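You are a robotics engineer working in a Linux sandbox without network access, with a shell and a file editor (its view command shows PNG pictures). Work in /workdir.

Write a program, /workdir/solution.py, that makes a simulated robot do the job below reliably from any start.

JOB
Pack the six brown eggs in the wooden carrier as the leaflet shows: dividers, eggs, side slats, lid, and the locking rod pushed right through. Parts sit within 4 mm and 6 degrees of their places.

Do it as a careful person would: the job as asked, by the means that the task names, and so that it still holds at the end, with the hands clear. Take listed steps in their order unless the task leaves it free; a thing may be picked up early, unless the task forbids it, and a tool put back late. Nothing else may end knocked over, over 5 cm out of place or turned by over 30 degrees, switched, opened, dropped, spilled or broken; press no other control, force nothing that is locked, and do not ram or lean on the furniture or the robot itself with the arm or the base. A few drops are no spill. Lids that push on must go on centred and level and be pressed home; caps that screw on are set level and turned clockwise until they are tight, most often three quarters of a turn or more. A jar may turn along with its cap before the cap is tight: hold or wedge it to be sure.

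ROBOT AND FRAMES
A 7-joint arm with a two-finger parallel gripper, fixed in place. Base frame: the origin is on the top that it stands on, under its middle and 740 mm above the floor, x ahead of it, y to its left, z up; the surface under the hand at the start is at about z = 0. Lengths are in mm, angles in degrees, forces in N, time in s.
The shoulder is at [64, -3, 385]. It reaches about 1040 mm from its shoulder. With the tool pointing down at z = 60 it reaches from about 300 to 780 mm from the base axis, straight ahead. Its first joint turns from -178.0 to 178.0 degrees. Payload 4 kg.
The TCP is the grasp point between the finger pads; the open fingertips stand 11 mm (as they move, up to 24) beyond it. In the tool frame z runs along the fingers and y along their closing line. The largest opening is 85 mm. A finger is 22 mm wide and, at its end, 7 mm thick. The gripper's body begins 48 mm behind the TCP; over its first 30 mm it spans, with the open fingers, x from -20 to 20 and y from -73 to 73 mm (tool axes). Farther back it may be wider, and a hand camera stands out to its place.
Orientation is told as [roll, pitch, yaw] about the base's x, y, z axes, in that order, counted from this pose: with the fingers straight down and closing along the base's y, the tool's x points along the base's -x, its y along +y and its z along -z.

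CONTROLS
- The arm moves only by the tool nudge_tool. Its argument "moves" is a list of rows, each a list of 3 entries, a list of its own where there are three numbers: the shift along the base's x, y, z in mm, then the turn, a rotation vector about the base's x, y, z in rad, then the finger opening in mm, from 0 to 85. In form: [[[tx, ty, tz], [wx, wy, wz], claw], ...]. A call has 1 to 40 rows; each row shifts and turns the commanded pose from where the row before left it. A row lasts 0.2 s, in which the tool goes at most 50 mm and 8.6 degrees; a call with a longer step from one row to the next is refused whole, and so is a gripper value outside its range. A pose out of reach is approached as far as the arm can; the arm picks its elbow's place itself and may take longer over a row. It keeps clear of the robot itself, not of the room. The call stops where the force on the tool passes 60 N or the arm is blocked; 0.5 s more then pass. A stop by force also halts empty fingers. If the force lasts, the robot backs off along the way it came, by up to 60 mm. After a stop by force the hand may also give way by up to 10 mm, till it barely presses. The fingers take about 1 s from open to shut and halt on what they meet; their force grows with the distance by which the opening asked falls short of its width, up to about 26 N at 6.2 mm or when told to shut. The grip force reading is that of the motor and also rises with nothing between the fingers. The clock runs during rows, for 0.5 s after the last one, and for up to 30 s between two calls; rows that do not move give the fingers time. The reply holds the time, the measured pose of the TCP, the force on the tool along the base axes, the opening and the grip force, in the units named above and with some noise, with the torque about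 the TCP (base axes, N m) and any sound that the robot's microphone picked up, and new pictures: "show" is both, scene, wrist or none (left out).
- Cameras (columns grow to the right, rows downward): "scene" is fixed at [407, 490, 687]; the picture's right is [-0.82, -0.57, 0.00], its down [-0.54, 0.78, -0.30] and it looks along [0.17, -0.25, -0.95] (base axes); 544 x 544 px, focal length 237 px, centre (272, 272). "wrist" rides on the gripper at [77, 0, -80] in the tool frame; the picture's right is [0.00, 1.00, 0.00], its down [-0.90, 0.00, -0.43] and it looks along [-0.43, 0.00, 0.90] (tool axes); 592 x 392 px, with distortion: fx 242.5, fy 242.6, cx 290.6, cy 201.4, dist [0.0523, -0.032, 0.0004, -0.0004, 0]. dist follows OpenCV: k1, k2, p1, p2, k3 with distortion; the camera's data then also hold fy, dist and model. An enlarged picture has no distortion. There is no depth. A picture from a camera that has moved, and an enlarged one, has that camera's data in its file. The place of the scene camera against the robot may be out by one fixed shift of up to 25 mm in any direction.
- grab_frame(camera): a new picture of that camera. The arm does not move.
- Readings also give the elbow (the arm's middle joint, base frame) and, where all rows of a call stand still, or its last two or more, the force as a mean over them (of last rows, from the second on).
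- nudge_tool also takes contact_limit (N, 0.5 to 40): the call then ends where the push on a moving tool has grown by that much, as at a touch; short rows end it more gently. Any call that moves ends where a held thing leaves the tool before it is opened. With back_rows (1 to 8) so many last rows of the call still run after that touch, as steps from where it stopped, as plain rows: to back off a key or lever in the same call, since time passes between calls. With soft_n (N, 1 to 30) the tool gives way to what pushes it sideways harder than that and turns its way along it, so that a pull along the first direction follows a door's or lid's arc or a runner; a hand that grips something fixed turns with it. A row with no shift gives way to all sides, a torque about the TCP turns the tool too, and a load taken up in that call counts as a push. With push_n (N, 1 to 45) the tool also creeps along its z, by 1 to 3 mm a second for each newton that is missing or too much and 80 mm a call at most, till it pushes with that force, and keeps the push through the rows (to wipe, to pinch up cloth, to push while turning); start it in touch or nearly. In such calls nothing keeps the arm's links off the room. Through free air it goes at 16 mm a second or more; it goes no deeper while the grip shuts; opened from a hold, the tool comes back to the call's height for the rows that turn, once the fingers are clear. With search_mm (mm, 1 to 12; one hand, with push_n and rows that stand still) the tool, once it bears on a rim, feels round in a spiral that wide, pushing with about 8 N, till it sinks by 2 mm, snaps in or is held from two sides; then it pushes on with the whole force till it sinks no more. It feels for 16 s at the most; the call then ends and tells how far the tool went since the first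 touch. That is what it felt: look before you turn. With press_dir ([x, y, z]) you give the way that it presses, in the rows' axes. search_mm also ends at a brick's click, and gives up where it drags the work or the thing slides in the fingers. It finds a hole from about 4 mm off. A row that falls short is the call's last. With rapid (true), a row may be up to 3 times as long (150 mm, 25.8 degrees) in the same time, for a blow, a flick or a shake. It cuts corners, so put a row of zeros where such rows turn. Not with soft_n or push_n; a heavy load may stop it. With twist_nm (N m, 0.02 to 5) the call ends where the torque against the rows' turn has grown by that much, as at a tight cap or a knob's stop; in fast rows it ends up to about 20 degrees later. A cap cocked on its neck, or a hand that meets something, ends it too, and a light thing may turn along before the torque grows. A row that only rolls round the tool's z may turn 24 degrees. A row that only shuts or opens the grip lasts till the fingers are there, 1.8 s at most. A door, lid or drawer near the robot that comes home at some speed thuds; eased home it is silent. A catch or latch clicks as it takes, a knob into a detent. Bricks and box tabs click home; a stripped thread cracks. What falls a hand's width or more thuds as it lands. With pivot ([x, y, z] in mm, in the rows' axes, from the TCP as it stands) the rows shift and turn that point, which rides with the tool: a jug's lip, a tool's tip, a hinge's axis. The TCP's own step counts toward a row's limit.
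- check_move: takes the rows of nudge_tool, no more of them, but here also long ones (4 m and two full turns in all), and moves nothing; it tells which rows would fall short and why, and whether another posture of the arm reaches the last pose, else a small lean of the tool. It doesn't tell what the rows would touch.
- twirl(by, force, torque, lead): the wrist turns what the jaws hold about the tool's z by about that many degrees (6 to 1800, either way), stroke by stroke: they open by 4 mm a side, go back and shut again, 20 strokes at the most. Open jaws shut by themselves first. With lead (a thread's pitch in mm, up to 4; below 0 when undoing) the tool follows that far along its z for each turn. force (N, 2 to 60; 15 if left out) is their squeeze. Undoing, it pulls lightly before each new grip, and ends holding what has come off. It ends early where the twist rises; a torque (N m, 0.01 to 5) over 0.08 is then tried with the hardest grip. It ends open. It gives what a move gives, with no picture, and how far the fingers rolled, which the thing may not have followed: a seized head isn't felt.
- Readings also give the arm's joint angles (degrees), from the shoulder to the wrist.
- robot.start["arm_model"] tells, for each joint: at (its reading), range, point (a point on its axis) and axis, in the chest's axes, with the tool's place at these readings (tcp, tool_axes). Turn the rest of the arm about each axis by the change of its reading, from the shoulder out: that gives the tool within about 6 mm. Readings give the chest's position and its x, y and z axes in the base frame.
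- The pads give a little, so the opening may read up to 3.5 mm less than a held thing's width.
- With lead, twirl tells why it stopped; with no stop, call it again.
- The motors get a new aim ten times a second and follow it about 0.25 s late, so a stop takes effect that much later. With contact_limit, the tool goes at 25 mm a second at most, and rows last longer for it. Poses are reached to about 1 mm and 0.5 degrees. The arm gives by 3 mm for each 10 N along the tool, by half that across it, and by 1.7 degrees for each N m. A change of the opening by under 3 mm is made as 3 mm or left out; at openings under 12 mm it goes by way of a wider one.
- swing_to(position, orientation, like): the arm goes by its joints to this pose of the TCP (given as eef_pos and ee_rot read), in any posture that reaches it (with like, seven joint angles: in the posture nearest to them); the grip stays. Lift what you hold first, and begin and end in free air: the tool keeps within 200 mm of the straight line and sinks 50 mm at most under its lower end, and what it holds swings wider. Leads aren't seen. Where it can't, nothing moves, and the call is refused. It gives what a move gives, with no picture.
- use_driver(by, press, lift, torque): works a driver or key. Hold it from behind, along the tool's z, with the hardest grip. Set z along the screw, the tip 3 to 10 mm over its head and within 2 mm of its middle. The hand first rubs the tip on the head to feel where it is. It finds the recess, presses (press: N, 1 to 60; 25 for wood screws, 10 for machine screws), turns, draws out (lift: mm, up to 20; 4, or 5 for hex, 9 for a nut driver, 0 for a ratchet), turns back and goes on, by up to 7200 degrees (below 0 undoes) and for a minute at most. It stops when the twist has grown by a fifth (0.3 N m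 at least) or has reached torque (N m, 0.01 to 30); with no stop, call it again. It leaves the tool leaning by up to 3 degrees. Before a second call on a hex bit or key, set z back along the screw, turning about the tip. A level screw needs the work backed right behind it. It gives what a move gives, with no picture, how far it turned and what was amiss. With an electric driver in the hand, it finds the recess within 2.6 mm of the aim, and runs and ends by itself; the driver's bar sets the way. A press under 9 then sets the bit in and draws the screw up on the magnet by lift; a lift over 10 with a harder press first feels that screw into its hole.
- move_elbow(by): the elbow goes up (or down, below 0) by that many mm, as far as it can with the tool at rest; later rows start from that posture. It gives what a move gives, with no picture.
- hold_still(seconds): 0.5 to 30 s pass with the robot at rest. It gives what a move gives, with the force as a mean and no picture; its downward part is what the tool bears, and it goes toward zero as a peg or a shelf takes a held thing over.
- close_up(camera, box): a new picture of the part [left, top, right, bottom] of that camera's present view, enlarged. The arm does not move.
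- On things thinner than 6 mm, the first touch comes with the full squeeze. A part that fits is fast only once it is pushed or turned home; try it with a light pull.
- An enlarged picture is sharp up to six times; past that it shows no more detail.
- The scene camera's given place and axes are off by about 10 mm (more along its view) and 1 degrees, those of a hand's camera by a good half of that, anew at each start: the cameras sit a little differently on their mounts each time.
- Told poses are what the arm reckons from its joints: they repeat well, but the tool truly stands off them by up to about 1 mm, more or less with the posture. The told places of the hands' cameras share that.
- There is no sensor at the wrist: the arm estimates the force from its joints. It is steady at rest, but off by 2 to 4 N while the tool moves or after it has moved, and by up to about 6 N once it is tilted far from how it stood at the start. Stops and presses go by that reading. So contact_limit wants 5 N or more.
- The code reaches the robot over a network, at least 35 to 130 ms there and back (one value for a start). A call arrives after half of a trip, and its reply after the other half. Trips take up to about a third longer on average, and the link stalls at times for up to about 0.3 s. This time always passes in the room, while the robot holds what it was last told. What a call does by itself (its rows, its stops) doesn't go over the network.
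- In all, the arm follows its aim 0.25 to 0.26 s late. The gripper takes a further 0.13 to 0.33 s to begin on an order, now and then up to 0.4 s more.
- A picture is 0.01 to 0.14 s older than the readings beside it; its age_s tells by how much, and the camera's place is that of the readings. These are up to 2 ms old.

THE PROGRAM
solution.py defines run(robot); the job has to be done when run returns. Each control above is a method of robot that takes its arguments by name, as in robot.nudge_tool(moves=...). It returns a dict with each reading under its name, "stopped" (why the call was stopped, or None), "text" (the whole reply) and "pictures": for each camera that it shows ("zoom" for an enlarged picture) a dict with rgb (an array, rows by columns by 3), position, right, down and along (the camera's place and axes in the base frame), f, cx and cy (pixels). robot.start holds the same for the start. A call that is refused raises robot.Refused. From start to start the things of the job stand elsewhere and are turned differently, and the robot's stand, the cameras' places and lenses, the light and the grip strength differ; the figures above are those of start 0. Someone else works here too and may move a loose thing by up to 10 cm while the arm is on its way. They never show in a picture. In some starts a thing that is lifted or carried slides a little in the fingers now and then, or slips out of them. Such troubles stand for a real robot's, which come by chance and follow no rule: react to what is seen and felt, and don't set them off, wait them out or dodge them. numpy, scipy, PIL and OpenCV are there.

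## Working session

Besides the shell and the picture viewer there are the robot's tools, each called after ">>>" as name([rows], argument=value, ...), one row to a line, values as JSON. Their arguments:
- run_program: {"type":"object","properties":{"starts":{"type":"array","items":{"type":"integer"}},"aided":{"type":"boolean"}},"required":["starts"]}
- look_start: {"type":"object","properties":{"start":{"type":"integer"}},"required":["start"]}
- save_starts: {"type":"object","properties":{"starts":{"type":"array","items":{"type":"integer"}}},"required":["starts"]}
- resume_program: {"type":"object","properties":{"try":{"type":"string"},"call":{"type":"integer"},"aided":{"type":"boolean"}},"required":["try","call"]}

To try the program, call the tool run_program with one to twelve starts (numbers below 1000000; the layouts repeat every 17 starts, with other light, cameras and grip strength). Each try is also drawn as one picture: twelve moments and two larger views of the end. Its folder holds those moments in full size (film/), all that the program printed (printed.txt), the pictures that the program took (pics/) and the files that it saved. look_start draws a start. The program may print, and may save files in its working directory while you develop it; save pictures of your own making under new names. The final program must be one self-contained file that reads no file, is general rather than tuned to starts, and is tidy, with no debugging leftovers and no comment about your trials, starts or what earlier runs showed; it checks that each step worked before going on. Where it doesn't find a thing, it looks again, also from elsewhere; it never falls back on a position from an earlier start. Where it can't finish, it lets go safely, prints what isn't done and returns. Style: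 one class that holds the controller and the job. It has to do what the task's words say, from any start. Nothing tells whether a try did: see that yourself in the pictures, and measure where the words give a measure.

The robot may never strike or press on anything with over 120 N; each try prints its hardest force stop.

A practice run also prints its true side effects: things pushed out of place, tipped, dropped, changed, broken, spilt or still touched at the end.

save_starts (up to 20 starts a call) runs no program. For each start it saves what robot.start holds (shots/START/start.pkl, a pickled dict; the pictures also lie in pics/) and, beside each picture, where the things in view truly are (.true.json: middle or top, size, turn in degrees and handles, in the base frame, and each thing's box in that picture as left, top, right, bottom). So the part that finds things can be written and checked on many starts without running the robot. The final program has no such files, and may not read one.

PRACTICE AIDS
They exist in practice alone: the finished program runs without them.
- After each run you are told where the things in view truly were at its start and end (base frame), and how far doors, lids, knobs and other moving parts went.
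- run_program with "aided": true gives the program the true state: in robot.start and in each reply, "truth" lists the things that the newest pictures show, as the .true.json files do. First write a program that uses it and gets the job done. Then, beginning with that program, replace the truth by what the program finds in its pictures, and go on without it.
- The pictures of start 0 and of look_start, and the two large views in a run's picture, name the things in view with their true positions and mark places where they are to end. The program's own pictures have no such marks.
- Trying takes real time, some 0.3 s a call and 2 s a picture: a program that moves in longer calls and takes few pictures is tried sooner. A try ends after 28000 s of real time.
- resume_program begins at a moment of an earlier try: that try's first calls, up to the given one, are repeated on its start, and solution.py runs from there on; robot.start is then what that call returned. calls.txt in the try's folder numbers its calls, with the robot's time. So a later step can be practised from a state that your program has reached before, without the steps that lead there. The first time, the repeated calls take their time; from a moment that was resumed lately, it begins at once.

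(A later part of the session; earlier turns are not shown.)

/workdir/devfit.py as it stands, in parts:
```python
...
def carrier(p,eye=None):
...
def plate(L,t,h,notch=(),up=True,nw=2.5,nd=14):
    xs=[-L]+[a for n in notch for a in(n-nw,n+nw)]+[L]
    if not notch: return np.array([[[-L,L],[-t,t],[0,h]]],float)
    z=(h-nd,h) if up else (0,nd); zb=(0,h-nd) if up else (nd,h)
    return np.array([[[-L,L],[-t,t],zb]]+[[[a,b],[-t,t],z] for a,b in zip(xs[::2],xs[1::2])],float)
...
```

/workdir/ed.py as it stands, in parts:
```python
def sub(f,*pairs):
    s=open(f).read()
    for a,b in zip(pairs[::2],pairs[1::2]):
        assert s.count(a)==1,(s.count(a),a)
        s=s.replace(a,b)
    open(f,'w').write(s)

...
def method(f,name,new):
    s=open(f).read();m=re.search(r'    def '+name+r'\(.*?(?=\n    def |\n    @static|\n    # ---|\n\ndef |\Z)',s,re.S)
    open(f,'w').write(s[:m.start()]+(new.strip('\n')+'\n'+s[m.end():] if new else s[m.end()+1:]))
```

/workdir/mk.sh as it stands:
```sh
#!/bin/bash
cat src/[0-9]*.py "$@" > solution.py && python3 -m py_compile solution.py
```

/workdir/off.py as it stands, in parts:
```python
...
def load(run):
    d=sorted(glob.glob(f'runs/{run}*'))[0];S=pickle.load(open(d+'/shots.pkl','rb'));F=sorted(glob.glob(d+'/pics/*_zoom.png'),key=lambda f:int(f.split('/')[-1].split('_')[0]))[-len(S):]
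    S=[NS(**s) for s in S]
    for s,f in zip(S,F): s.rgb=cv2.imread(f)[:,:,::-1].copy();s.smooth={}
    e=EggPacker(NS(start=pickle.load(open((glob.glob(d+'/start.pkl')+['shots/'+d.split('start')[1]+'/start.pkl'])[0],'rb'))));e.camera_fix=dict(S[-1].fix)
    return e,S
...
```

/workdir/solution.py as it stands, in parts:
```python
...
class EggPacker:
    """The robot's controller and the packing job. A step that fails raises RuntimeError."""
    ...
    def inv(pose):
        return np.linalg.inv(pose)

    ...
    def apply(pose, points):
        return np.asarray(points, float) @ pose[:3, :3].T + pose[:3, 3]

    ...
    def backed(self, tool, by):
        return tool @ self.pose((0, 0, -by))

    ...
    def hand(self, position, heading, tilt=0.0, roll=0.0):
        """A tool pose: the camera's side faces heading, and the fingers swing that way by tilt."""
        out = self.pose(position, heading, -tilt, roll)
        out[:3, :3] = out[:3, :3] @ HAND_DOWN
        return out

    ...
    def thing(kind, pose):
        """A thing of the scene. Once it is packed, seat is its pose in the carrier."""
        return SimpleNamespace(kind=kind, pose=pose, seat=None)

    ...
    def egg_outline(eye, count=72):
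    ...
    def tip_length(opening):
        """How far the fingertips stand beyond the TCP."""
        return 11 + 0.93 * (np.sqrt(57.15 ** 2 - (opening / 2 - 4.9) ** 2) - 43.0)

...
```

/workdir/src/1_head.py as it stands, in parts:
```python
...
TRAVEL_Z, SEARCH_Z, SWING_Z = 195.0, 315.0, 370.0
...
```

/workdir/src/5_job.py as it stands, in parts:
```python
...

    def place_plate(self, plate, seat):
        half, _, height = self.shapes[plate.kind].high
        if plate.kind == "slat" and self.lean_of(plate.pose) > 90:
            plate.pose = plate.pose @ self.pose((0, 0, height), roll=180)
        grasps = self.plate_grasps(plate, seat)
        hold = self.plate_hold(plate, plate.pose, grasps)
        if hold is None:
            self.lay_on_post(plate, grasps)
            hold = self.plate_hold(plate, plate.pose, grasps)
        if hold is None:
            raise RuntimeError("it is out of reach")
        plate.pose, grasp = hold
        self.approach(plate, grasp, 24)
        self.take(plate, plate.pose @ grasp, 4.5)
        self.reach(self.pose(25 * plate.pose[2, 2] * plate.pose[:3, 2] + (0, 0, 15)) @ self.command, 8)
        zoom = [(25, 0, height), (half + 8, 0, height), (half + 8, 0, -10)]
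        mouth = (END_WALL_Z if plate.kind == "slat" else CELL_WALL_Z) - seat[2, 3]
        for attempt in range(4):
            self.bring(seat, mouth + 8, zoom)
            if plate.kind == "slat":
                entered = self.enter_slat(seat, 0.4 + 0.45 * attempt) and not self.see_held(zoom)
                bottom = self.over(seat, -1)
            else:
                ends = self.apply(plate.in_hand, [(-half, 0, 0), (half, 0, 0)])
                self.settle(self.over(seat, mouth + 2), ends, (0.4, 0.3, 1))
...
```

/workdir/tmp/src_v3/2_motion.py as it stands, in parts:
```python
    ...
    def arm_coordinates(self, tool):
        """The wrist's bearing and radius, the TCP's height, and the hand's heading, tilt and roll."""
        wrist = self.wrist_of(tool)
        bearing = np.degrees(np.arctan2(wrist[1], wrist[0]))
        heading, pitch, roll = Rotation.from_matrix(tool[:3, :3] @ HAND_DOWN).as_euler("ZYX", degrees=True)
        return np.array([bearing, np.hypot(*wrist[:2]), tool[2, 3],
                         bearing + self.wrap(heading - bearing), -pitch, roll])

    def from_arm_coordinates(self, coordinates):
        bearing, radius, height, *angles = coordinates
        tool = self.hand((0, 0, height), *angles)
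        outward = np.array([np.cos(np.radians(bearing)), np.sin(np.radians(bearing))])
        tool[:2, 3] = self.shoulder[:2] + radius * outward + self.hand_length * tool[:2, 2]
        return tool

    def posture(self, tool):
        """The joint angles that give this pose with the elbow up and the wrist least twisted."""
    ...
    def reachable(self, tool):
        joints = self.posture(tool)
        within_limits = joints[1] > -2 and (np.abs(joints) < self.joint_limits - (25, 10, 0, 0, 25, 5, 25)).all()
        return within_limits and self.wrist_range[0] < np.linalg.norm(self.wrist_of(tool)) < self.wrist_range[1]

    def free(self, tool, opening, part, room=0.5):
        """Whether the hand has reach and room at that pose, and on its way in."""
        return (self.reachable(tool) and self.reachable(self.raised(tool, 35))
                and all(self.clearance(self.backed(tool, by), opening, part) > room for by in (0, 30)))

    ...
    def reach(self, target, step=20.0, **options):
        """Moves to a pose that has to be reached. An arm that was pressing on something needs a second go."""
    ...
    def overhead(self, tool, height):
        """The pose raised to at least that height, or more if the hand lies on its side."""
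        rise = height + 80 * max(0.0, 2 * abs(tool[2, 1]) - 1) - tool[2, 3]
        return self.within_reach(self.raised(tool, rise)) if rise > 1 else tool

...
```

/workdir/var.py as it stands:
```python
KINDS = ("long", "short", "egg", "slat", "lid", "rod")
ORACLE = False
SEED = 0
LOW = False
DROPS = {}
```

```bash
cd /workdir && sed -n 1,60p tail.py; for f in runs/0{09,1?,2?,3?}_*/printed.txt; do awk -v f=$f '/^ #/{n=substr($1,2)+0; l=$0} /TRUTH egg carrier/{ if (c++==0 && n<130) {print f, n, $0, substr(l,1,50)} }' $f | sed -E 's/  */ /g' | head -2; done | cut -c6-170 | head -30
```

```text
import pickle as _pk, traceback as _tb
np.set_printoptions(suppress=True, precision=2, linewidth=200)
_N = {"carrier": "egg carrier", "long": "long divider", "short": "short divider", "slat": "side slat", "egg": "brown egg", "lid": "carrier lid", "rod": "locking rod"}
def _six(T): return np.array([*T[:3, 3], *Rotation.from_matrix(T[:3, :3]).as_euler("ZYX", degrees=True)])
def _moved(s, t, T): t.pose = T; return t
def _who(): return [f.name for f in _tb.extract_stack() if f.name not in ("fit", "refine", "_who")][-1]
class _Spy:
    def __init__(s, robot):
        s.r = robot; s.start = robot.start; s.Refused = robot.Refused; s.n = 0; s.truth = robot.start.get("truth") or []; s.seen = set(); s.note(s.truth, False)
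    def note(s, truth, show=True):
        for t in truth or []:
            key = (t["name"], *t["centre"], t["tilt"])
            if not any(o[0] == key[0] and np.abs(np.subtract(o[1:], key[1:])).max() < 2 for o in s.seen):
                s.seen.add(key)
                if show: print("   TRUTH", t["name"], [int(c) for c in t["centre"]], t["yaw"], t["tilt"])
    def __getattr__(s, name):
        def call(**k):
            s.n += 1
            try: r = getattr(s.r, name)(**k)
            except s.Refused as e: print("REFUSED", name, str(k)[:200], e); raise
            if "eef_pos" in r:
                extra = {a: b for a, b in r.items() if a not in ("stopped", "text", "time_s", "eef_pos", "ee_rot", "ft_force", "torque", "width", "grasp_force", "joint angles", "elbow", "chest position", "chest axes", "pictures", "truth", "mean force") and "joints allow" not in a}
                print(f" #{s.n} {name[:5]} t{r['time_s']} p{r['eef_pos']} r{r['ee_rot']} F{r['ft_force']} M{r['torque']} w{r['width']} g{r['grasp_force']} q{[int(a) for a in r['joint angles']]}", r["stopped"] or "", extra or "")
            if r.get("truth") and r.get("pictures"): s.truth = r["truth"]; s.note(s.truth)
            return r
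        return call
class Dev(EggPacker):
    shots = []
    def shoot(s, *a, **k):
        sh = super().shoot(*a, **k); sh.id = len(s.shots)
        s.shots.append(dict(vars(sh), smooth={}, rgb=None, fits=[], call=s.robot.n, truth=s.robot.truth, held=s.held and (s.held.kind, s.held.in_hand), fix=dict(s.camera_fix), things=[(t.kind, t.pose.copy()) for t in s.things])); return sh
    def fit(s, thing, shots, spread, span):
        T0 = thing.pose; T, sup = super().fit(thing, shots, spread, span)
        if not getattr(s, "quiet", False):
            print(f"  fit {thing.kind} {[h.id for h in shots]} {_who()} sup {sup:.2f} ev {EggPacker.evidence(s, _moved(s, thing, T), shots) if _who() in ("approach", "check_seated", "see_rod") else 0:.2f}{_moved(s, thing, T0) and ""} d{_six(s.inv(thing.pose) @ T)} -> {_six(T)}", ("hand " + str(_six(np.diag([1, -1, -1, 1]) @ s.inv(s.tool) @ T))) if thing is s.held else "")
            for h in shots: s.shots[h.id]["fix"] = dict(s.camera_fix); s.shots[h.id]["fits"].append((thing.kind, T, s.visible_edges(thing, T, h)))
        return T, sup
    def settle(s, *a, **k):
        n = s.robot.n; e = super().settle(*a, **k); print("  settle", s.robot.n - n, e.round(2).tolist()); return e
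    def _q(name):
        def f(s, *a, **k):
            was = getattr(s, "quiet", False); s.quiet = True
            try: return getattr(EggPacker, name)(s, *a, **k)
            finally: s.quiet = was
        return f
    def calibrate(s, shots):
        s.quiet = True; ok = super().calibrate(shots); s.quiet = False; print("CAL", ok, _six(s.camera_fix["wrist"]), _six(s.carrier.pose)); return ok
    def apparent_carrier(s, shot):
        was = getattr(s, "quiet", False); s.quiet = True; r = super().apparent_carrier(shot); s.quiet = was
        if not was: print("CAL scene", shot.id, round(r[1], 2))
        return r
    def note(s, guesses, shots, spread, *a):
        n = len(s.things); s.quiet = True; s.log = []; super().note(guesses, shots, spread, *a); s.quiet = False
        print("  cand", [h.id for h in shots], *[f"{k}:{sup:.2f}{[int(v) for v in _six(T)]}".replace(" ", "") for sup, k, T in sorted(s.log, key=lambda e: -e[0])[:9]])
        for t in s.things[n:]:
            print("  noted", t.kind, _six(t.pose))
            for h in shots: s.shots[h.id]["fits"].append((t.kind, t.pose, s.visible_edges(t, t.pose, h)))
    cands = []
009_start13/printed.txt 15 TRUTH egg carrier [482, -6, 64] 68.0 0 #15 nudge t42.6 p[474.8, 42.9, 167.3] r[-0.1, 15.
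009_start6/printed.txt 73 TRUTH egg carrier [484, 68, 64] 47.0 0 #73 nudge t129.6 p[482.4, 66.8, 87.5] r[0.0, 11.8
010_start5/printed.txt 32 TRUTH egg carrier [474, -22, 64] 17.0 0 #32 nudge t78.4 p[415.0, 48.8, 165.9] r[0.1, 14.9
018_start41/printed.txt 40 TRUTH egg carrier [438, 109, 64] 72.0 0 #40 swing t94.4 p[424.7, -75.7, 205.8] r[-0.2, 14
024_start16/printed.txt 49 TRUTH egg carrier [480, 16, 64] 32.0 0 #49 nudge t108.3 p[423.9, 53.6, 166.7] r[-0.2, 14
026_start20/printed.txt 51 TRUTH egg carrier [497, 140, 64] 54.0 0 #51 nudge t108.5 p[485.2, 59.5, 171.1] r[0.0, 14.
036_start115/printed.txt 58 TRUTH egg carrier [422, 112, 64] 70.0 0 #58 nudge t111.5 p[475.4, 49.6, 166.2] r[-0.1, 14
```

```bash
cd /workdir && sed -n 1,328p src/1_head.py
```

```text
"""Packs six eggs in the wooden carrier: dividers, eggs, side slats, lid and locking rod.

Poses are 4 x 4 matrices in the base frame, in mm. Each part is known by its shape, and is
located by fitting the edges of that shape to pictures of the hand camera.
"""
from contextlib import suppress
from itertools import chain, pairwise, product
from types import SimpleNamespace

import cv2
import numpy as np
from scipy.linalg import block_diag
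from scipy.ndimage import maximum_filter, maximum_filter1d
from scipy.optimize import least_squares
from scipy.spatial.transform import Rotation

# Shapes as boxes (x0, x1, y0, y1, z0, z1), each mirrored in x and y; x runs along the part.
BOXES = {
    "carrier": [(-85, 85, -56.5, 56.5, 0, 12.1), (-85, 85, 56.5, 63.8, 0, 41),
                (85, 95, -70, 70, 0, 41), (85, 95, -56.95, 56.95, 41, 72.3),
                (90.8, 95, 56.95, 62.95, 41, 72.3), (85, 95, 62.95, 70, 41, 72.3),
                (85, 95, -20, 20, 72.3, 120), (85, 95, -11.7, 11.7, 120, 128),
                (80, 85, 2.5, 6.5, 12.1, 39)],
    "long": [(-84.5, 84.5, -2, 2, 2, 14), (-82.5, 82.5, -2, 2, 0, 2),
             (31.5, 84.5, -2, 2, 14, 26), (33, 82.5, -2, 2, 26, 28),
             (-26.5, 26.5, -2, 2, 14, 26), (-25, 25, -2, 2, 26, 28)],
    "short": [(-55, 55, -2, 2, 14, 26), (-53, 53, -2, 2, 26, 28),
              (2.5, 55, -2, 2, 2, 14), (4, 53, -2, 2, 0, 2)],
    "slat": [(-90, 90, -2.5, 2.5, 0, 31)],
    "lid": [(-84.2, 84.2, -21.2, 21.2, 0, 6), (-100, 100, 21.2, 70, 0, 6),
            (-8, 8, -34.7, 34.7, 6, 30)],
    "rack": [(-50, 50, -100, 100, 0, 10), (32, 48, 3, 37, 10, 18),
             (32, 48, 43, 77, 10, 18), (32, 48, 83, 100, 10, 18)],
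    "board": [(-110, 110, -70, 70, 0, 14)],
    "egg": [(-20.8, 20.8, -11, 11, -17, 13), (-11, 11, -20.8, 20.8, -17, 13),
            (-16, 16, -16, 16, -23, 20), (-9, 9, -9, 9, -28, 28)],
    "rod": [(-91, 115, -6, 6, -6, 6), (-115, -91, -12, 12, -12, 12)],
    "rod rest": [(-80, 80, -20, 20, 0, 6), (62, 76, -19, 19, 6, 22), (62, 76, 7, 19, 22, 29)],
    "stand": [(-122, 122, -180, 180, 78, 101)],
}
# Each plate's least tilt of the hand and the place of the grip along it.
PLATES = {"long": (12, 3), "short": (22, -15), "slat": (0, 8)}
DIVIDERS, GREEN = ("long", "short"), ("slat", "lid")
NAMES = {"carrier": "carrier", "board": "egg board", "long": "long divider", "short": "short divider", "egg": "egg",
         "slat": "side slat", "lid": "lid", "rod": "locking rod"}
COUNTS = {"carrier": 1, "rack": 1, "board": 1, "long": 1, "short": 2, "egg": 6, "slat": 2, "lid": 1, "rod": 1}
LEAST_EVIDENCE = {"carrier": 0.5, "rack": 0.53, "board": 0.53, "long": 0.55, "short": 0.55, "egg": 0.55,
                  "slat": 0.55, "lid": 0.5, "rod": 0.6}
# How a thing may lie: the height of its middle, its pitch and roll. The first is how it is laid out.
FALLEN_PLATE = [(4, 0, 90), (22, 0, 90), (46, 0, 90), (75, 0, 90), (40, -24, 90), (40, 24, 90),
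                (22, 0, 45), (22, 0, -45), (55, 0, 0)]
RESTS = {"carrier": [(64, 0, 0)], "rack": [(9, 0, 0)], "board": [(7, 0, 0)],
         "long": [(24, 0, 0)] + FALLEN_PLATE, "short": [(24, 0, 0)] + FALLEN_PLATE,
         "slat": [(25.5, 0, 0)] + FALLEN_PLATE, "egg": [(37, 0, 0), (21, 90, 0), (33, 90, 0), (58, 90, 0)],
         "lid": [(15, 0, 0), (50, 0, 0), (87, 0, 0), (130, 0, 0)], "rod": [(28, 0, 0), (9, 2, 0), (88, 0, 0)]}
# To a camera that is not calibrated yet, the carrier may seem to stand higher or lower.
SEEMING_RESTS = [(height, 0, 0) for height in range(28, 101, 9)]
# What the parts are laid out on, and their places there.
HOLDERS = {"long": "rack", "short": "rack", "slat": "rack", "egg": "board"}
PLACES = {"rack": [(0, y, 10) for y in range(-80, 81, 40)],
          "board": [(x, y, 37) for x in (-75, 0, 75) for y in (-37.5, 37.5)]}
CELLS = [(x, y) for x in (-57.85, 0.0, 57.85) for y in (-28.85, 28.85)]
FLOOR_Z, CELL_WALL_Z, END_WALL_Z, POST_Z, BORE_Z = 12.1, 41.0, 72.3, 128.0, 110.55
KNOB = np.linspace((-111, 0, 0), (-95, 0, 0), 15)
CUP_RADIUS, BORE_RADIUS = 12.45, 6.7
NOTCH_X, GROOVE_Y = 29.0, 59.95
EGG_RADIUS, EGG_HALF, EGG_TAPER, EGG_SEAT_Z, MOST_LEAN = 20.8, 28.0, 0.11, 34.7, 6.0

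HAND_DOWN = np.diag([1.0, -1.0, -1.0])
READING_ZERO = np.diag([-1.0, 1.0, -1.0])
# Heights of the TCP that clear the carrier, and the leaflet on its stand.
TRAVEL_Z, SEARCH_Z, SWING_Z = 195.0, 315.0, 370.0
OPEN, ROD_OPENING = 85.0, 25.0
MOST_MISHAPS = 18


class EggPacker:
    """The robot's controller and the packing job. A step that fails raises RuntimeError."""

    def __init__(self, robot):
        self.robot = robot
        self.blocks = self.mishaps = 0
        self.measure_arm(robot.start)
        self.uncalibrate()
        self.read(robot.start)
        self.command = self.tool.copy()
        self.claw = OPEN
        self.views = robot.start["pictures"]
        self.mount = self.inv(self.tool) @ self.told_camera(self.views["wrist"])
        self.shapes = {kind: self.make_shape(kind) for kind in BOXES}
        self.hand_points = {}
        self.stand = self.thing("stand", self.pose((0, 55, 0)))
        self.things = [self.stand]
        self.held = None
        self.tiles = []
        self.egg_trim = np.zeros(2)
        self.egg_lean = 3.5

    # ---------------------------------------------------------------- geometry

    @staticmethod
    def pose(position=(0, 0, 0), yaw=0.0, pitch=0.0, roll=0.0):
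        out = np.eye(4)
        out[:3, :3] = Rotation.from_euler("ZYX", [yaw, pitch, roll], degrees=True).as_matrix()
        out[:3, 3] = position
        return out

    @staticmethod
    def twist(six):
        """The pose of a shift (mm) and a rotation vector (degrees)."""
        out = np.eye(4)
        out[:3, :3] = Rotation.from_rotvec(six[3:], degrees=True).as_matrix()
        out[:3, 3] = six[:3]
        return out

    @staticmethod
    def turn_of(pose):
        return Rotation.from_matrix(pose[:3, :3]).as_rotvec(degrees=True)

    @staticmethod
    def yaw_of(pose):
        return float(np.degrees(np.arctan2(pose[1, 0], pose[0, 0])))

    @staticmethod
    def lean_of(pose):
        return float(np.degrees(np.arccos(np.clip(pose[2, 2], -1, 1))))

    @staticmethod
    def inv(pose):
        return np.linalg.inv(pose)

    @staticmethod
    def apply(pose, points):
        return np.asarray(points, float) @ pose[:3, :3].T + pose[:3, 3]

    @staticmethod
    def wrap(angle, period=360.0):
        return (angle + period / 2) % period - period / 2

    def difference(self, start, end):
        """The shift and turn, in start's axes, that lead from start to end."""
        change = self.inv(start) @ end
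        return np.array([*change[:3, 3], *self.turn_of(change)])

    def raised(self, pose, by):
        return self.pose((0, 0, by)) @ pose

    def backed(self, tool, by):
        return tool @ self.pose((0, 0, -by))

    def turned(self, pose, turn, about):
        """The pose turned by a rotation vector (degrees) about a point."""
        return self.twist([*about, *turn]) @ self.pose(-np.asarray(about)) @ pose

    @staticmethod
    def turn_between(first, second):
        """The least turn (degrees) that lays one direction on another."""
        return Rotation.align_vectors([second], [first])[0].as_rotvec(degrees=True)

    def hand(self, position, heading, tilt=0.0, roll=0.0):
        """A tool pose: the camera's side faces heading, and the fingers swing that way by tilt."""
        out = self.pose(position, heading, -tilt, roll)
        out[:3, :3] = out[:3, :3] @ HAND_DOWN
        return out

    # ------------------------------------------------------------------ shapes

    @staticmethod
    def thing(kind, pose):
        """A thing of the scene. Once it is packed, seat is its pose in the carrier."""
        return SimpleNamespace(kind=kind, pose=pose, seat=None)

    def corners_of(self, thing):
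        return self.apply(thing.pose, self.shapes[thing.kind].corners)

    def middle_of(self, thing):
        return self.apply(thing.pose, self.shapes[thing.kind].middle)

    @staticmethod
    def mirrored(rows, in_x=True):
        boxes = {(*sorted((sx * x0, sx * x1)), *sorted((sy * y0, sy * y1)), z0, z1)
                 for x0, x1, y0, y1, z0, z1 in rows
                 for sx in ((1, -1) if in_x else (1,)) for sy in (1, -1)}
        return np.array(sorted(boxes), float).reshape(-1, 3, 2)

    @staticmethod
    def box_distance(boxes, points):
        """How far each point is from the nearest box; below 0 inside one."""
        gap = np.maximum(boxes[None, :, :, 0] - points[:, None], points[:, None] - boxes[None, :, :, 1])
        return (np.linalg.norm(np.maximum(gap, 0), axis=2) + np.minimum(gap.max(2), 0)).min(1)

    @staticmethod
    def behind(boxes, points, eye, margin):
        """Which points the boxes, grown by margin, hide from the eye."""
        ray = (eye - points + 1e-7)[:, None]
        first = (boxes[None, :, :, 0] - margin - points[:, None]) / ray
        second = (boxes[None, :, :, 1] + margin - points[:, None]) / ray
        enter, leave = np.minimum(first, second).max(2), np.maximum(first, second).min(2)
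        return ((leave > np.maximum(enter, 0)) & (enter < 1)).any(1)

    @staticmethod
    def circle(centre, radius, axis, count=20):
        angle = (np.arange(count)[:, None] + 0.5) * 2 * np.pi / count
        u, v = np.eye(3)[(axis + 1) % 3], np.eye(3)[(axis + 2) % 3]
        return np.hstack([centre + radius * (np.cos(angle) * u + np.sin(angle) * v),
                          np.cos(angle) * v - np.sin(angle) * u])

    def box_edges(self, boxes, spacing):
        """Rows of point and direction along the outer edges of a union of boxes."""
        rows = []
        for low, high in boxes.transpose(0, 2, 1):
            for axis in range(3):
                count = max(3, int((high - low)[axis] / spacing))
                grid = np.meshgrid((np.arange(count) + 0.7) / (count + 0.4), (0, 1), (0, 1), indexing="ij")
                shares = np.roll(np.array(grid).T.reshape(-1, 3), axis, 1)
                rows.append(np.hstack([low + shares * (high - low), 0 * shares + np.eye(3)[axis]]))
        rows = np.vstack(rows)
        u, v = np.roll(rows[:, 3:], 1, 1), np.roll(rows[:, 3:], 2, 1)
        filled = sum(self.box_distance(boxes, rows[:, :3] + 0.05 * (a * u + b * v)) < 0
                     for a in (1, -1) for b in (1, -1))
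        return rows[filled == 1]

    def make_shape(self, kind):
        """A kind's boxes, its edges, the corners and middle of its bounds, and points inside its body."""
        boxes = self.mirrored(BOXES[kind], in_x=kind != "rod")
        edges = [self.box_edges(boxes, 4.0)]
        if kind == "carrier":
            edges += [self.circle((x, y, FLOOR_Z), CUP_RADIUS, 2) for x, y in CELLS]
            edges += [self.circle((x, 0, BORE_Z), BORE_RADIUS, 0) for x in (-95, -85, 85, 95)]
        low, high = boxes[:, :, 0].min(0), boxes[:, :, 1].max(0)
        random = np.random.default_rng(0)
        cloud = random.uniform(low, high, (5000, 3))
        return SimpleNamespace(boxes=boxes, edges=random.permutation(np.vstack(edges)), high=high,
                               corners=np.array(list(product(*zip(low, high)))), middle=(low + high) / 2,
                               body=cloud[self.box_distance(boxes, cloud) < (-5 if kind == "egg" else -1.5)][:200])

    @staticmethod
    def limb(height, radius, slope, eye):
        """The outline of a body turned about z, as seen from the eye."""
        cosine = (radius + slope * (eye[2] - height)) / max(np.hypot(*eye[:2]), 1e-6)
        rows = []
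        for side in (1, -1):
            angle = np.arctan2(eye[1], eye[0]) + side * np.arccos(np.clip(cosine, -1, 1))
            points = np.column_stack([radius * np.cos(angle), radius * np.sin(angle), height])
            along = np.cross(np.column_stack([np.cos(angle), np.sin(angle), -slope]), eye - points)
            rows.append(np.hstack([points, along / np.linalg.norm(along, axis=1)[:, None]])[abs(cosine) < 1])
        return np.vstack(rows)

    def rod_outline(self, eye):
        x = np.arange(-109.5, 115, 3.0)
        radius = np.where(x < -91, 12.0, np.interp(x, [109, 115], [6, 4]))
        sides = self.limb(x, radius, np.where(x > 109, -1 / 3, 0), np.roll(eye, -1))
        rows = [sides[:, [2, 0, 1, 5, 3, 4]]]
        for place, size, facing in ((115, 4, 1), (-91, 12, 1), (-115, 9.3, -1)):
            rim = self.circle((place, 0, 0), size, 0, 28)
            near_side = rim[:, 1:3] @ eye[1:] > size ** 2
            rows.append(rim[near_side | (facing * (eye[0] - place) > 0)])
        return np.vstack(rows)

    @staticmethod
    def egg_outline(eye, count=72):
        def surface(unit):
            bulge = EGG_RADIUS * (1 - EGG_TAPER * unit[..., 2:])
            return np.concatenate([bulge * unit[..., :2], EGG_HALF * unit[..., 2:]], axis=-1)

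        ahead = eye / np.linalg.norm(eye)
        u, v = np.linalg.svd(ahead[None])[2][1:]
        around = np.linspace(0, 2 * np.pi, count, endpoint=False)[:, None, None]
        rise = np.linspace(-0.7, 0.9, 65)[None, :, None]
        outward = np.cos(around) * u + np.sin(around) * v
        stretch = np.array([EGG_RADIUS, EGG_RADIUS, EGG_HALF])
        unit = (np.cos(rise) * outward + np.sin(rise) * ahead) / stretch
        points = surface(unit / np.linalg.norm(unit, axis=2, keepdims=True))
        spread = (points * outward).sum(2) / ((eye - points) @ ahead)
        rim = points[np.arange(count), spread.argmax(1)]
        along = np.roll(rim, 1, 0) - np.roll(rim, -1, 0)
        return np.hstack([rim, along / np.linalg.norm(along, axis=1)[:, None]])

    def outline(self, kind, eye, most=2000, rim=False):
        """The edges of a shape that an eye, given in the shape's own frame, can see; or only those of its rim."""
        if kind == "egg":
            return self.egg_outline(eye)
        if kind == "rod":
            return self.rod_outline(eye)
        shape = self.shapes[kind]
        edges = shape.edges[:most]
        edges = edges[~self.behind(shape.boxes, edges[:, :3], eye, -0.02)]
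        if rim or kind in GREEN:
            return edges[~self.behind(shape.boxes, edges[:, :3], 2 * edges[:, :3] - eye, -0.02)]
        return edges

    @staticmethod
    def tip_length(opening):
        """How far the fingertips stand beyond the TCP."""
        return 11 + 0.93 * (np.sqrt(57.15 ** 2 - (opening / 2 - 4.9) ** 2) - 43.0)

    def hand_boxes(self, opening):
        half, tip = opening / 2, self.tip_length(opening)
        return self.mirrored([
            (-11, 11, half, half + 7.5, tip - 18, tip), (-11, 11, half, half + 14, tip - 34, tip - 18),
            (-14, 14, half, half + 34, tip - 46, tip - 34), (-20, 20, half, half + 40, -48, tip - 46),
            (-20, 20, -45, 45, -78, -48), (-14, 14, 45, min(65 + half / 3, 74), -78, -48),
            (-38, 38, -38, 38, -170, -78), (-48, 48, -48, 48, -330, -170),
            (-58, -38, -15, 15, -122, -72),
            (65, 100, -13, 13, -109, -74), (38, 85, -46, 46, -170, -138)], in_x=False)

    def gap(self, points, without=None):
        """The least distance, up to 20 mm, between these points and the known things."""
        least = 20.0
        for thing in self.things:
            shape, local = self.shapes[thing.kind], self.apply(self.inv(thing.pose), points)
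            near = (np.abs(local - shape.middle) < shape.high - shape.middle + max(least, 0)).all(1)
            if thing is not without and near.any():
                least = min(least, self.box_distance(shape.boxes, local[near]).min())
        return least

    def clearance(self, tool, opening, without=None):
        """The least distance between the hand at that pose and the table or a known thing."""
        opening = round(opening)
        if opening not in self.hand_points:
            boxes = self.hand_boxes(opening)
            grid = np.vstack([list(product(*[np.linspace(*ends, int(np.ptp(ends) / 9) + 2) for ends in box]))
                              for box in boxes])
            skin = grid[self.box_distance(boxes, grid) > -0.1]
            self.hand_points[opening] = np.vstack([self.box_edges(boxes, 4.0)[:, :3], skin])
        points = self.apply(tool, self.hand_points[opening])
        return min(points[:, 2].min(), self.gap(points, without))
```

```bash
cd /workdir && python3 - <<'EOF'
from ed import *
method('src/5_job.py','fallen_egg_grasp','''
    def fallen_egg_grasp(self, egg):
        """A grip on a fallen egg, at best round its waist and from its point; with its width and the opening."""
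        def cost(grip):
            tool, short = grip
            _, across, along = egg.pose[:3, 2] @ tool[:3, :3]
            return along + 2 * abs(across) + short / 20 + 0.5 * tool[2, 2] + random.uniform(0, 0.06 * self.mishaps)

        # Mishaps blur the choice, so that a grip that has failed is not tried for ever.
        random = np.random.default_rng(self.mishaps)
        grips = [(self.backed(self.hand(egg.pose[:3, 3], heading, tilt), self.tip_length(41) + short), short)
                 for heading, tilt, short in product(range(0, 360, 10), range(-20, 41, 10), (-5, 3, 8, 12.5))]
        for tool, _ in sorted(grips, key=cost):
            grasp = self.inv(egg.pose) @ tool
            _, across, along = self.apply(self.inv(grasp), self.egg_outline(1000 * grasp[:3, 0], 180)[:, :3]).T
            if self.free(tool, np.ptp(across) + 8, egg):
                return grasp, np.ptp(across[along < self.tip_length(41)]) - 1.5, np.ptp(across) + 8
        raise RuntimeError("it lies where the fingers cannot get at it")
''')
method('src/2_motion.py','arc','''
    def arc(self, start, end):
        """Stations on a way round the robot's base, so close that the tool hardly sags between them.

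        A held part goes straight if it can, which keeps it over the table.
        """
        first, last, shares = self.arm_coordinates(start), self.arm_coordinates(end), np.linspace(0, 1, 25)
        poses = [self.from_arm_coordinates(first + share * (last - first)) for share in shares]
        straight = [self.pose((start + share * (end - start) - pose)[:3, 3]) @ pose
                    for share, pose in zip(shares, poses)]
        if self.held and all(map(self.reachable, straight[1:-1])):
            poses = straight
        swept = np.abs(np.diff([self.posture(pose)[:6] for pose in poses], axis=0)).max(1).cumsum()
        stations = np.searchsorted(swept, np.linspace(0, swept[-1], int(swept[-1] / 25) + 2)[1:-1])
        return [poses[k + 1] for k in np.unique(stations)] + [end]
''')
EOF
./mk.sh; cat off.py | head -30; cat > tmp/t_arc.py <<'EOF'
import sys,pickle,time; sys.path.insert(0,'/workdir')
import numpy as np
from types import SimpleNamespace
import solution as S
np.set_printoptions(suppress=True,precision=0,linewidth=200)
st=pickle.load(open('runs/038_start149/start.pkl','rb'))
p=S.EggPacker(SimpleNamespace(start=st))
p.joints=np.array([0,30,0,90,0,60,0.])
for a,b in [(p.hand((336,-274,195),43,22),p.hand((490,100,195),-22,22)),(p.hand((417,-174,195),71,22),p.hand((483,117,195),-61,22)),(p.hand((238,-131,195),47,0),p.hand((465,0,195),17,0)),(p.hand((186,-48,195),45,0),p.hand((260,0,195),17,0)),(p.hand((634,424,195),24,10),p.hand((483,117,195),29,10))]:
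  for held in (None,1):
    p.held=held
    w=p.arc(a,b); print(held,[ (x[:2,3].round().tolist(), p.posture(x).round()[4:].tolist()) for x in w])
p.held=None
egg=p.thing('egg',p.pose((492,5.4,32.4),0,4.4,41.5)); p.carrier=p.thing('carrier',p.pose((487,74,0),68)); p.things+= [p.carrier,egg]
for kind,seat in (('long',p.pose((0,0,12.1))),('short',p.pose((-29,0,12.1),-90)),('short',p.pose((29,0,12.1),-90))): p.things.append(p.thing(kind,p.carrier.pose@seat))
for p.mishaps in (1,2,3,5,8,12):
    t=time.time(); g,th,op=p.fallen_egg_grasp(egg); T=egg.pose@g; print(p.mishaps,p.arm_coordinates(T)[2:],round(th,1),round(op,1),round(time.time()-t,1))
EOF
python3 tmp/t_arc.py
```

```text
import pickle,time,numpy as np,glob,sys
from types import SimpleNamespace as NS
exec(''.join(open(f).read() for f in sorted(glob.glob('src/[0-9]*.py'))))
np.set_printoptions(suppress=True,precision=2,linewidth=200)
six=lambda T:np.array([*T[:3,3],*Rotation.from_matrix(T[:3,:3]).as_euler('ZYX',degrees=True)])
def load(run):
    d=sorted(glob.glob(f'runs/{run}*'))[0];S=pickle.load(open(d+'/shots.pkl','rb'));F=sorted(glob.glob(d+'/pics/*_zoom.png'),key=lambda f:int(f.split('/')[-1].split('_')[0]))[-len(S):]
    S=[NS(**s) for s in S]
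    for s,f in zip(S,F): s.rgb=cv2.imread(f)[:,:,::-1].copy();s.smooth={}
    e=EggPacker(NS(start=pickle.load(open((glob.glob(d+'/start.pkl')+['shots/'+d.split('start')[1]+'/start.pkl'])[0],'rb'))));e.camera_fix=dict(S[-1].fix)
    return e,S
def setup(e,s):
    e.things=[NS(kind=k,pose=p) for k,p in s.things];e.carrier=next((t for t in e.things if t.kind=='carrier'),None)
None [([477.0, -184.0], [-43.0, 29.0, 98.0]), ([537.0, -83.0], [-37.0, 14.0, 58.0]), ([544.0, -30.0], [-10.0, 9.0, 14.0]), ([540.0, 5.0], [20.0, 9.0, -27.0]), ([530.0, 38.0], [39.0, 12.0, -58.0]), ([490.0, 100.0], [50.0, 21.0, -92.0])]
1 [([387.0, -149.0], [-58.0, 23.0, 117.0]), ([413.0, -87.0], [-81.0, 12.0, 114.0]), ([426.0, -56.0], [84.0, -7.0, -65.0]), ([439.0, -25.0], [51.0, -2.0, -47.0]), ([445.0, -9.0], [-44.0, -1.0, 41.0]), ([452.0, 6.0], [89.0, 4.0, -98.0]), ([464.0, 38.0], [68.0, 9.0, -90.0]), ([490.0, 100.0], [50.0, 21.0, -92.0])]
None [([571.0, -76.0], [-37.0, 26.0, 77.0]), ([601.0, -30.0], [-14.0, 16.0, 23.0]), ([602.0, -8.0], [9.0, 15.0, -15.0]), ([588.0, 27.0], [33.0, 21.0, -61.0]), ([483.0, 117.0], [33.0, 43.0, -118.0])]
1 [([436.0, -89.0], [-54.0, 24.0, 110.0]), ([447.0, -41.0], [-79.0, 9.0, 100.0]), ([453.0, -16.0], [80.0, -1.0, -78.0]), ([458.0, 8.0], [76.0, 7.0, -92.0]), ([469.0, 56.0], [52.0, 23.0, -102.0]), ([483.0, 117.0], [33.0, 43.0, -118.0])]
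None [([357.0, -98.0], [0.0, 30.0, 50.0]), ([465.0, 0.0], [0.0, 39.0, 17.0])]
1 [([342.0, -71.0], [0.0, 28.0, 47.0]), ([465.0, 0.0], [0.0, 39.0, 17.0])]
None [([260.0, 0.0], [0.0, 21.0, 17.0])]
1 [([260.0, 0.0], [0.0, 21.0, 17.0])]
None [([609.0, 318.0], [1.0, 48.0, -6.0]), ([560.0, 212.0], [-1.0, 37.0, 6.0]), ([483.0, 117.0], [-6.0, 27.0, 20.0])]
1 [([596.0, 347.0], [2.0, 49.0, -10.0]), ([546.0, 245.0], [-0.0, 37.0, 0.0]), ([483.0, 117.0], [-6.0, 27.0, 20.0])]
1 [63. 70. -0.  0.] 37.4 51.0 2.3
2 [63. 70. -0.  0.] 37.4 51.0 2.1
3 [  63. -110.   -0.    0.] 37.4 51.0 1.9
5 [  63. -110.   -0.    0.] 37.4 51.0 1.8
8 [63. 70. -0.  0.] 37.4 51.0 2.0
12 [ 65. -90.  20.   0.] 31.6 49.9 1.8
```

```bash
cd /workdir && cp tmp/src_v3/2_motion.py src/2_motion.py && ./mk.sh && cat > tmp/t_arc.py <<'EOF'
import sys,pickle,time,glob,json; sys.path.insert(0,'/workdir')
import numpy as np
from types import SimpleNamespace
import solution as S
np.set_printoptions(suppress=True,precision=0,linewidth=200)
st=pickle.load(open('runs/038_start149/start.pkl','rb'))
p=S.EggPacker(SimpleNamespace(start=st))
def walk(a,b):
    p.joints=np.array([0,30,0,90,0,60,0.]); p.joints=p.posture(a); out=[]; n=[]; q=[]
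    for x in p.arc(a,b):
        j=p.posture(x); out.append(abs(j[4]-p.joints[4])*max(abs(j[5]),abs(p.joints[5]))/57); q.append(abs(j[4]-p.joints[4])); p.joints=j; n.append(x[:2,3]@(.707,-.707))
    return f"n{len(out)} dq5 {max(q):.0f} wob {max(out):.0f} edge {max(n):.0f}"
for (rx,ry,ryaw),(cx,cy,cyaw) in [((300,-199,43),(487,74,68)),((378,-115,32),(507,86,52)),((341,-148,71),(483,117,29)),((297,-185,47),(447,58,17))]:
  R=p.pose((rx,ry,0),ryaw); C=p.pose((cx,cy,0),cyaw)
  for name,slot,seat,tilt,off in (('long',0,p.pose(),12,3),('short',-40,p.pose((-29,0,0),-90),22,-15),('short',-80,p.pose((29,0,0),-90),22,-15),('slat',40,p.pose((0,60,0)),0,8),('slat',80,p.pose((0,-60,0)),0,8)):
    g=p.hand((off-tilt/2.5,0,195),0,tilt)
    a=R@p.pose((0,slot,0))@g; b=C@seat@g
    row=[walk(a,b)]
    for sh in (0.25,0.4):
        m=p.pose((C-a)[:3,3]*(sh,sh,0))@a
        row.append(walk(m,b)+f" {p.reachable(m)}")
    print(name,round(a[:2,3]@(.707,-.707)),' | '.join(row))
EOF
python3 tmp/t_arc.py
```

```text
long 353 n3 dq5 2 wob 1 edge 370 | n2 dq5 3 wob 2 edge 340 True | n2 dq5 4 wob 2 edge 326 True
short 392 n6 dq5 36 wob 13 edge 428 | n7 dq5 38 wob 11 edge 387 True | n6 dq5 37 wob 9 edge 364 True
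short 432 n6 dq5 31 wob 10 edge 464 | n6 dq5 33 wob 8 edge 415 True | n6 dq5 32 wob 8 edge 385 True
slat 313 n3 dq5 0 wob 0 edge 324 | n2 dq5 0 wob 0 edge 291 True | n2 dq5 0 wob 0 edge 283 True
slat 273 n2 dq5 0 wob 0 edge 356 | n2 dq5 0 wob 0 edge 344 True | n2 dq5 0 wob 0 edge 344 True
long 348 n2 dq5 5 wob 2 edge 345 | n1 dq5 7 wob 4 edge 298 True | n1 dq5 5 wob 3 edge 298 True
short 382 n6 dq5 37 wob 5 edge 410 | n6 dq5 38 wob 4 edge 380 True | n6 dq5 37 wob 5 edge 363 True
short 421 n6 dq5 24 wob 7 edge 451 | n5 dq5 27 wob 7 edge 411 True | n5 dq5 36 wob 6 edge 390 True
slat 311 n2 dq5 0 wob 0 edge 292 | n1 dq5 0 wob 0 edge 237 True | n1 dq5 0 wob 0 edge 237 True
slat 272 n2 dq5 0 wob 0 edge 356 | n2 dq5 0 wob 0 edge 356 True | n2 dq5 0 wob 0 edge 356 True
long 347 n3 dq5 12 wob 5 edge 348 | n2 dq5 13 wob 6 edge 309 True | n2 dq5 13 wob 6 edge 296 True
short 392 n6 dq5 30 wob 13 edge 439 | n6 dq5 32 wob 11 edge 400 True | n6 dq5 32 wob 7 edge 376 True
short 428 n5 dq5 25 wob 12 edge 475 | n5 dq5 25 wob 9 edge 430 True | n5 dq5 29 wob 9 edge 404 True
slat 306 n3 dq5 0 wob 0 edge 314 | n2 dq5 0 wob 0 edge 277 True | n2 dq5 0 wob 0 edge 264 True
slat 270 n2 dq5 0 wob 0 edge 332 | n2 dq5 0 wob 0 edge 319 True | n2 dq5 0 wob 0 edge 319 True
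long 341 n3 dq5 15 wob 5 edge 353 | n2 dq5 17 wob 6 edge 320 True | n2 dq5 16 wob 6 edge 308 True
short 382 n7 dq5 26 wob 11 edge 462 | n6 dq5 37 wob 11 edge 424 True | n7 dq5 29 wob 12 edge 403 True
short 422 n6 dq5 27 wob 10 edge 504 | n6 dq5 34 wob 11 edge 462 True | n6 dq5 35 wob 9 edge 438 True
slat 301 n3 dq5 0 wob 0 edge 315 | n2 dq5 0 wob 0 edge 287 True | n2 dq5 0 wob 0 edge 277 True
slat 261 n2 dq5 0 wob 0 edge 332 | n2 dq5 0 wob 0 edge 332 True | n2 dq5 0 wob 0 edge 332 True
```

```bash
cd /workdir && python3 - <<'EOF'
from ed import *
sub('src/5_job.py','''        self.reach(self.pose(25 * plate.pose[2, 2] * plate.pose[:3, 2] + (0, 0, 15)) @ self.command, 8)
''','''        self.reach(self.pose(25 * plate.pose[2, 2] * plate.pose[:3, 2] + (0, 0, 15)) @ self.command, 8)
        self.lead_inward()
''','''    def place_plate(self, plate, seat):
''','''    def lead_inward(self):
        """Carries the held part straight toward the carrier for half the way; a swing would pass the table's edge."""
        high = self.overhead(self.command, TRAVEL_Z)
        way = (self.carrier.pose - high)[:3, 3] * (0.5, 0.5, 0)
        if np.linalg.norm(way) > 100 and self.reachable(self.pose(way) @ high):
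            self.reach(high)
            self.reach(self.pose(way) @ high, 15)

    def place_plate(self, plate, seat):
''')
EOF
./mk.sh tail.py var.py; awk 'length>120' src/*.py
```

```text
(no output)
```

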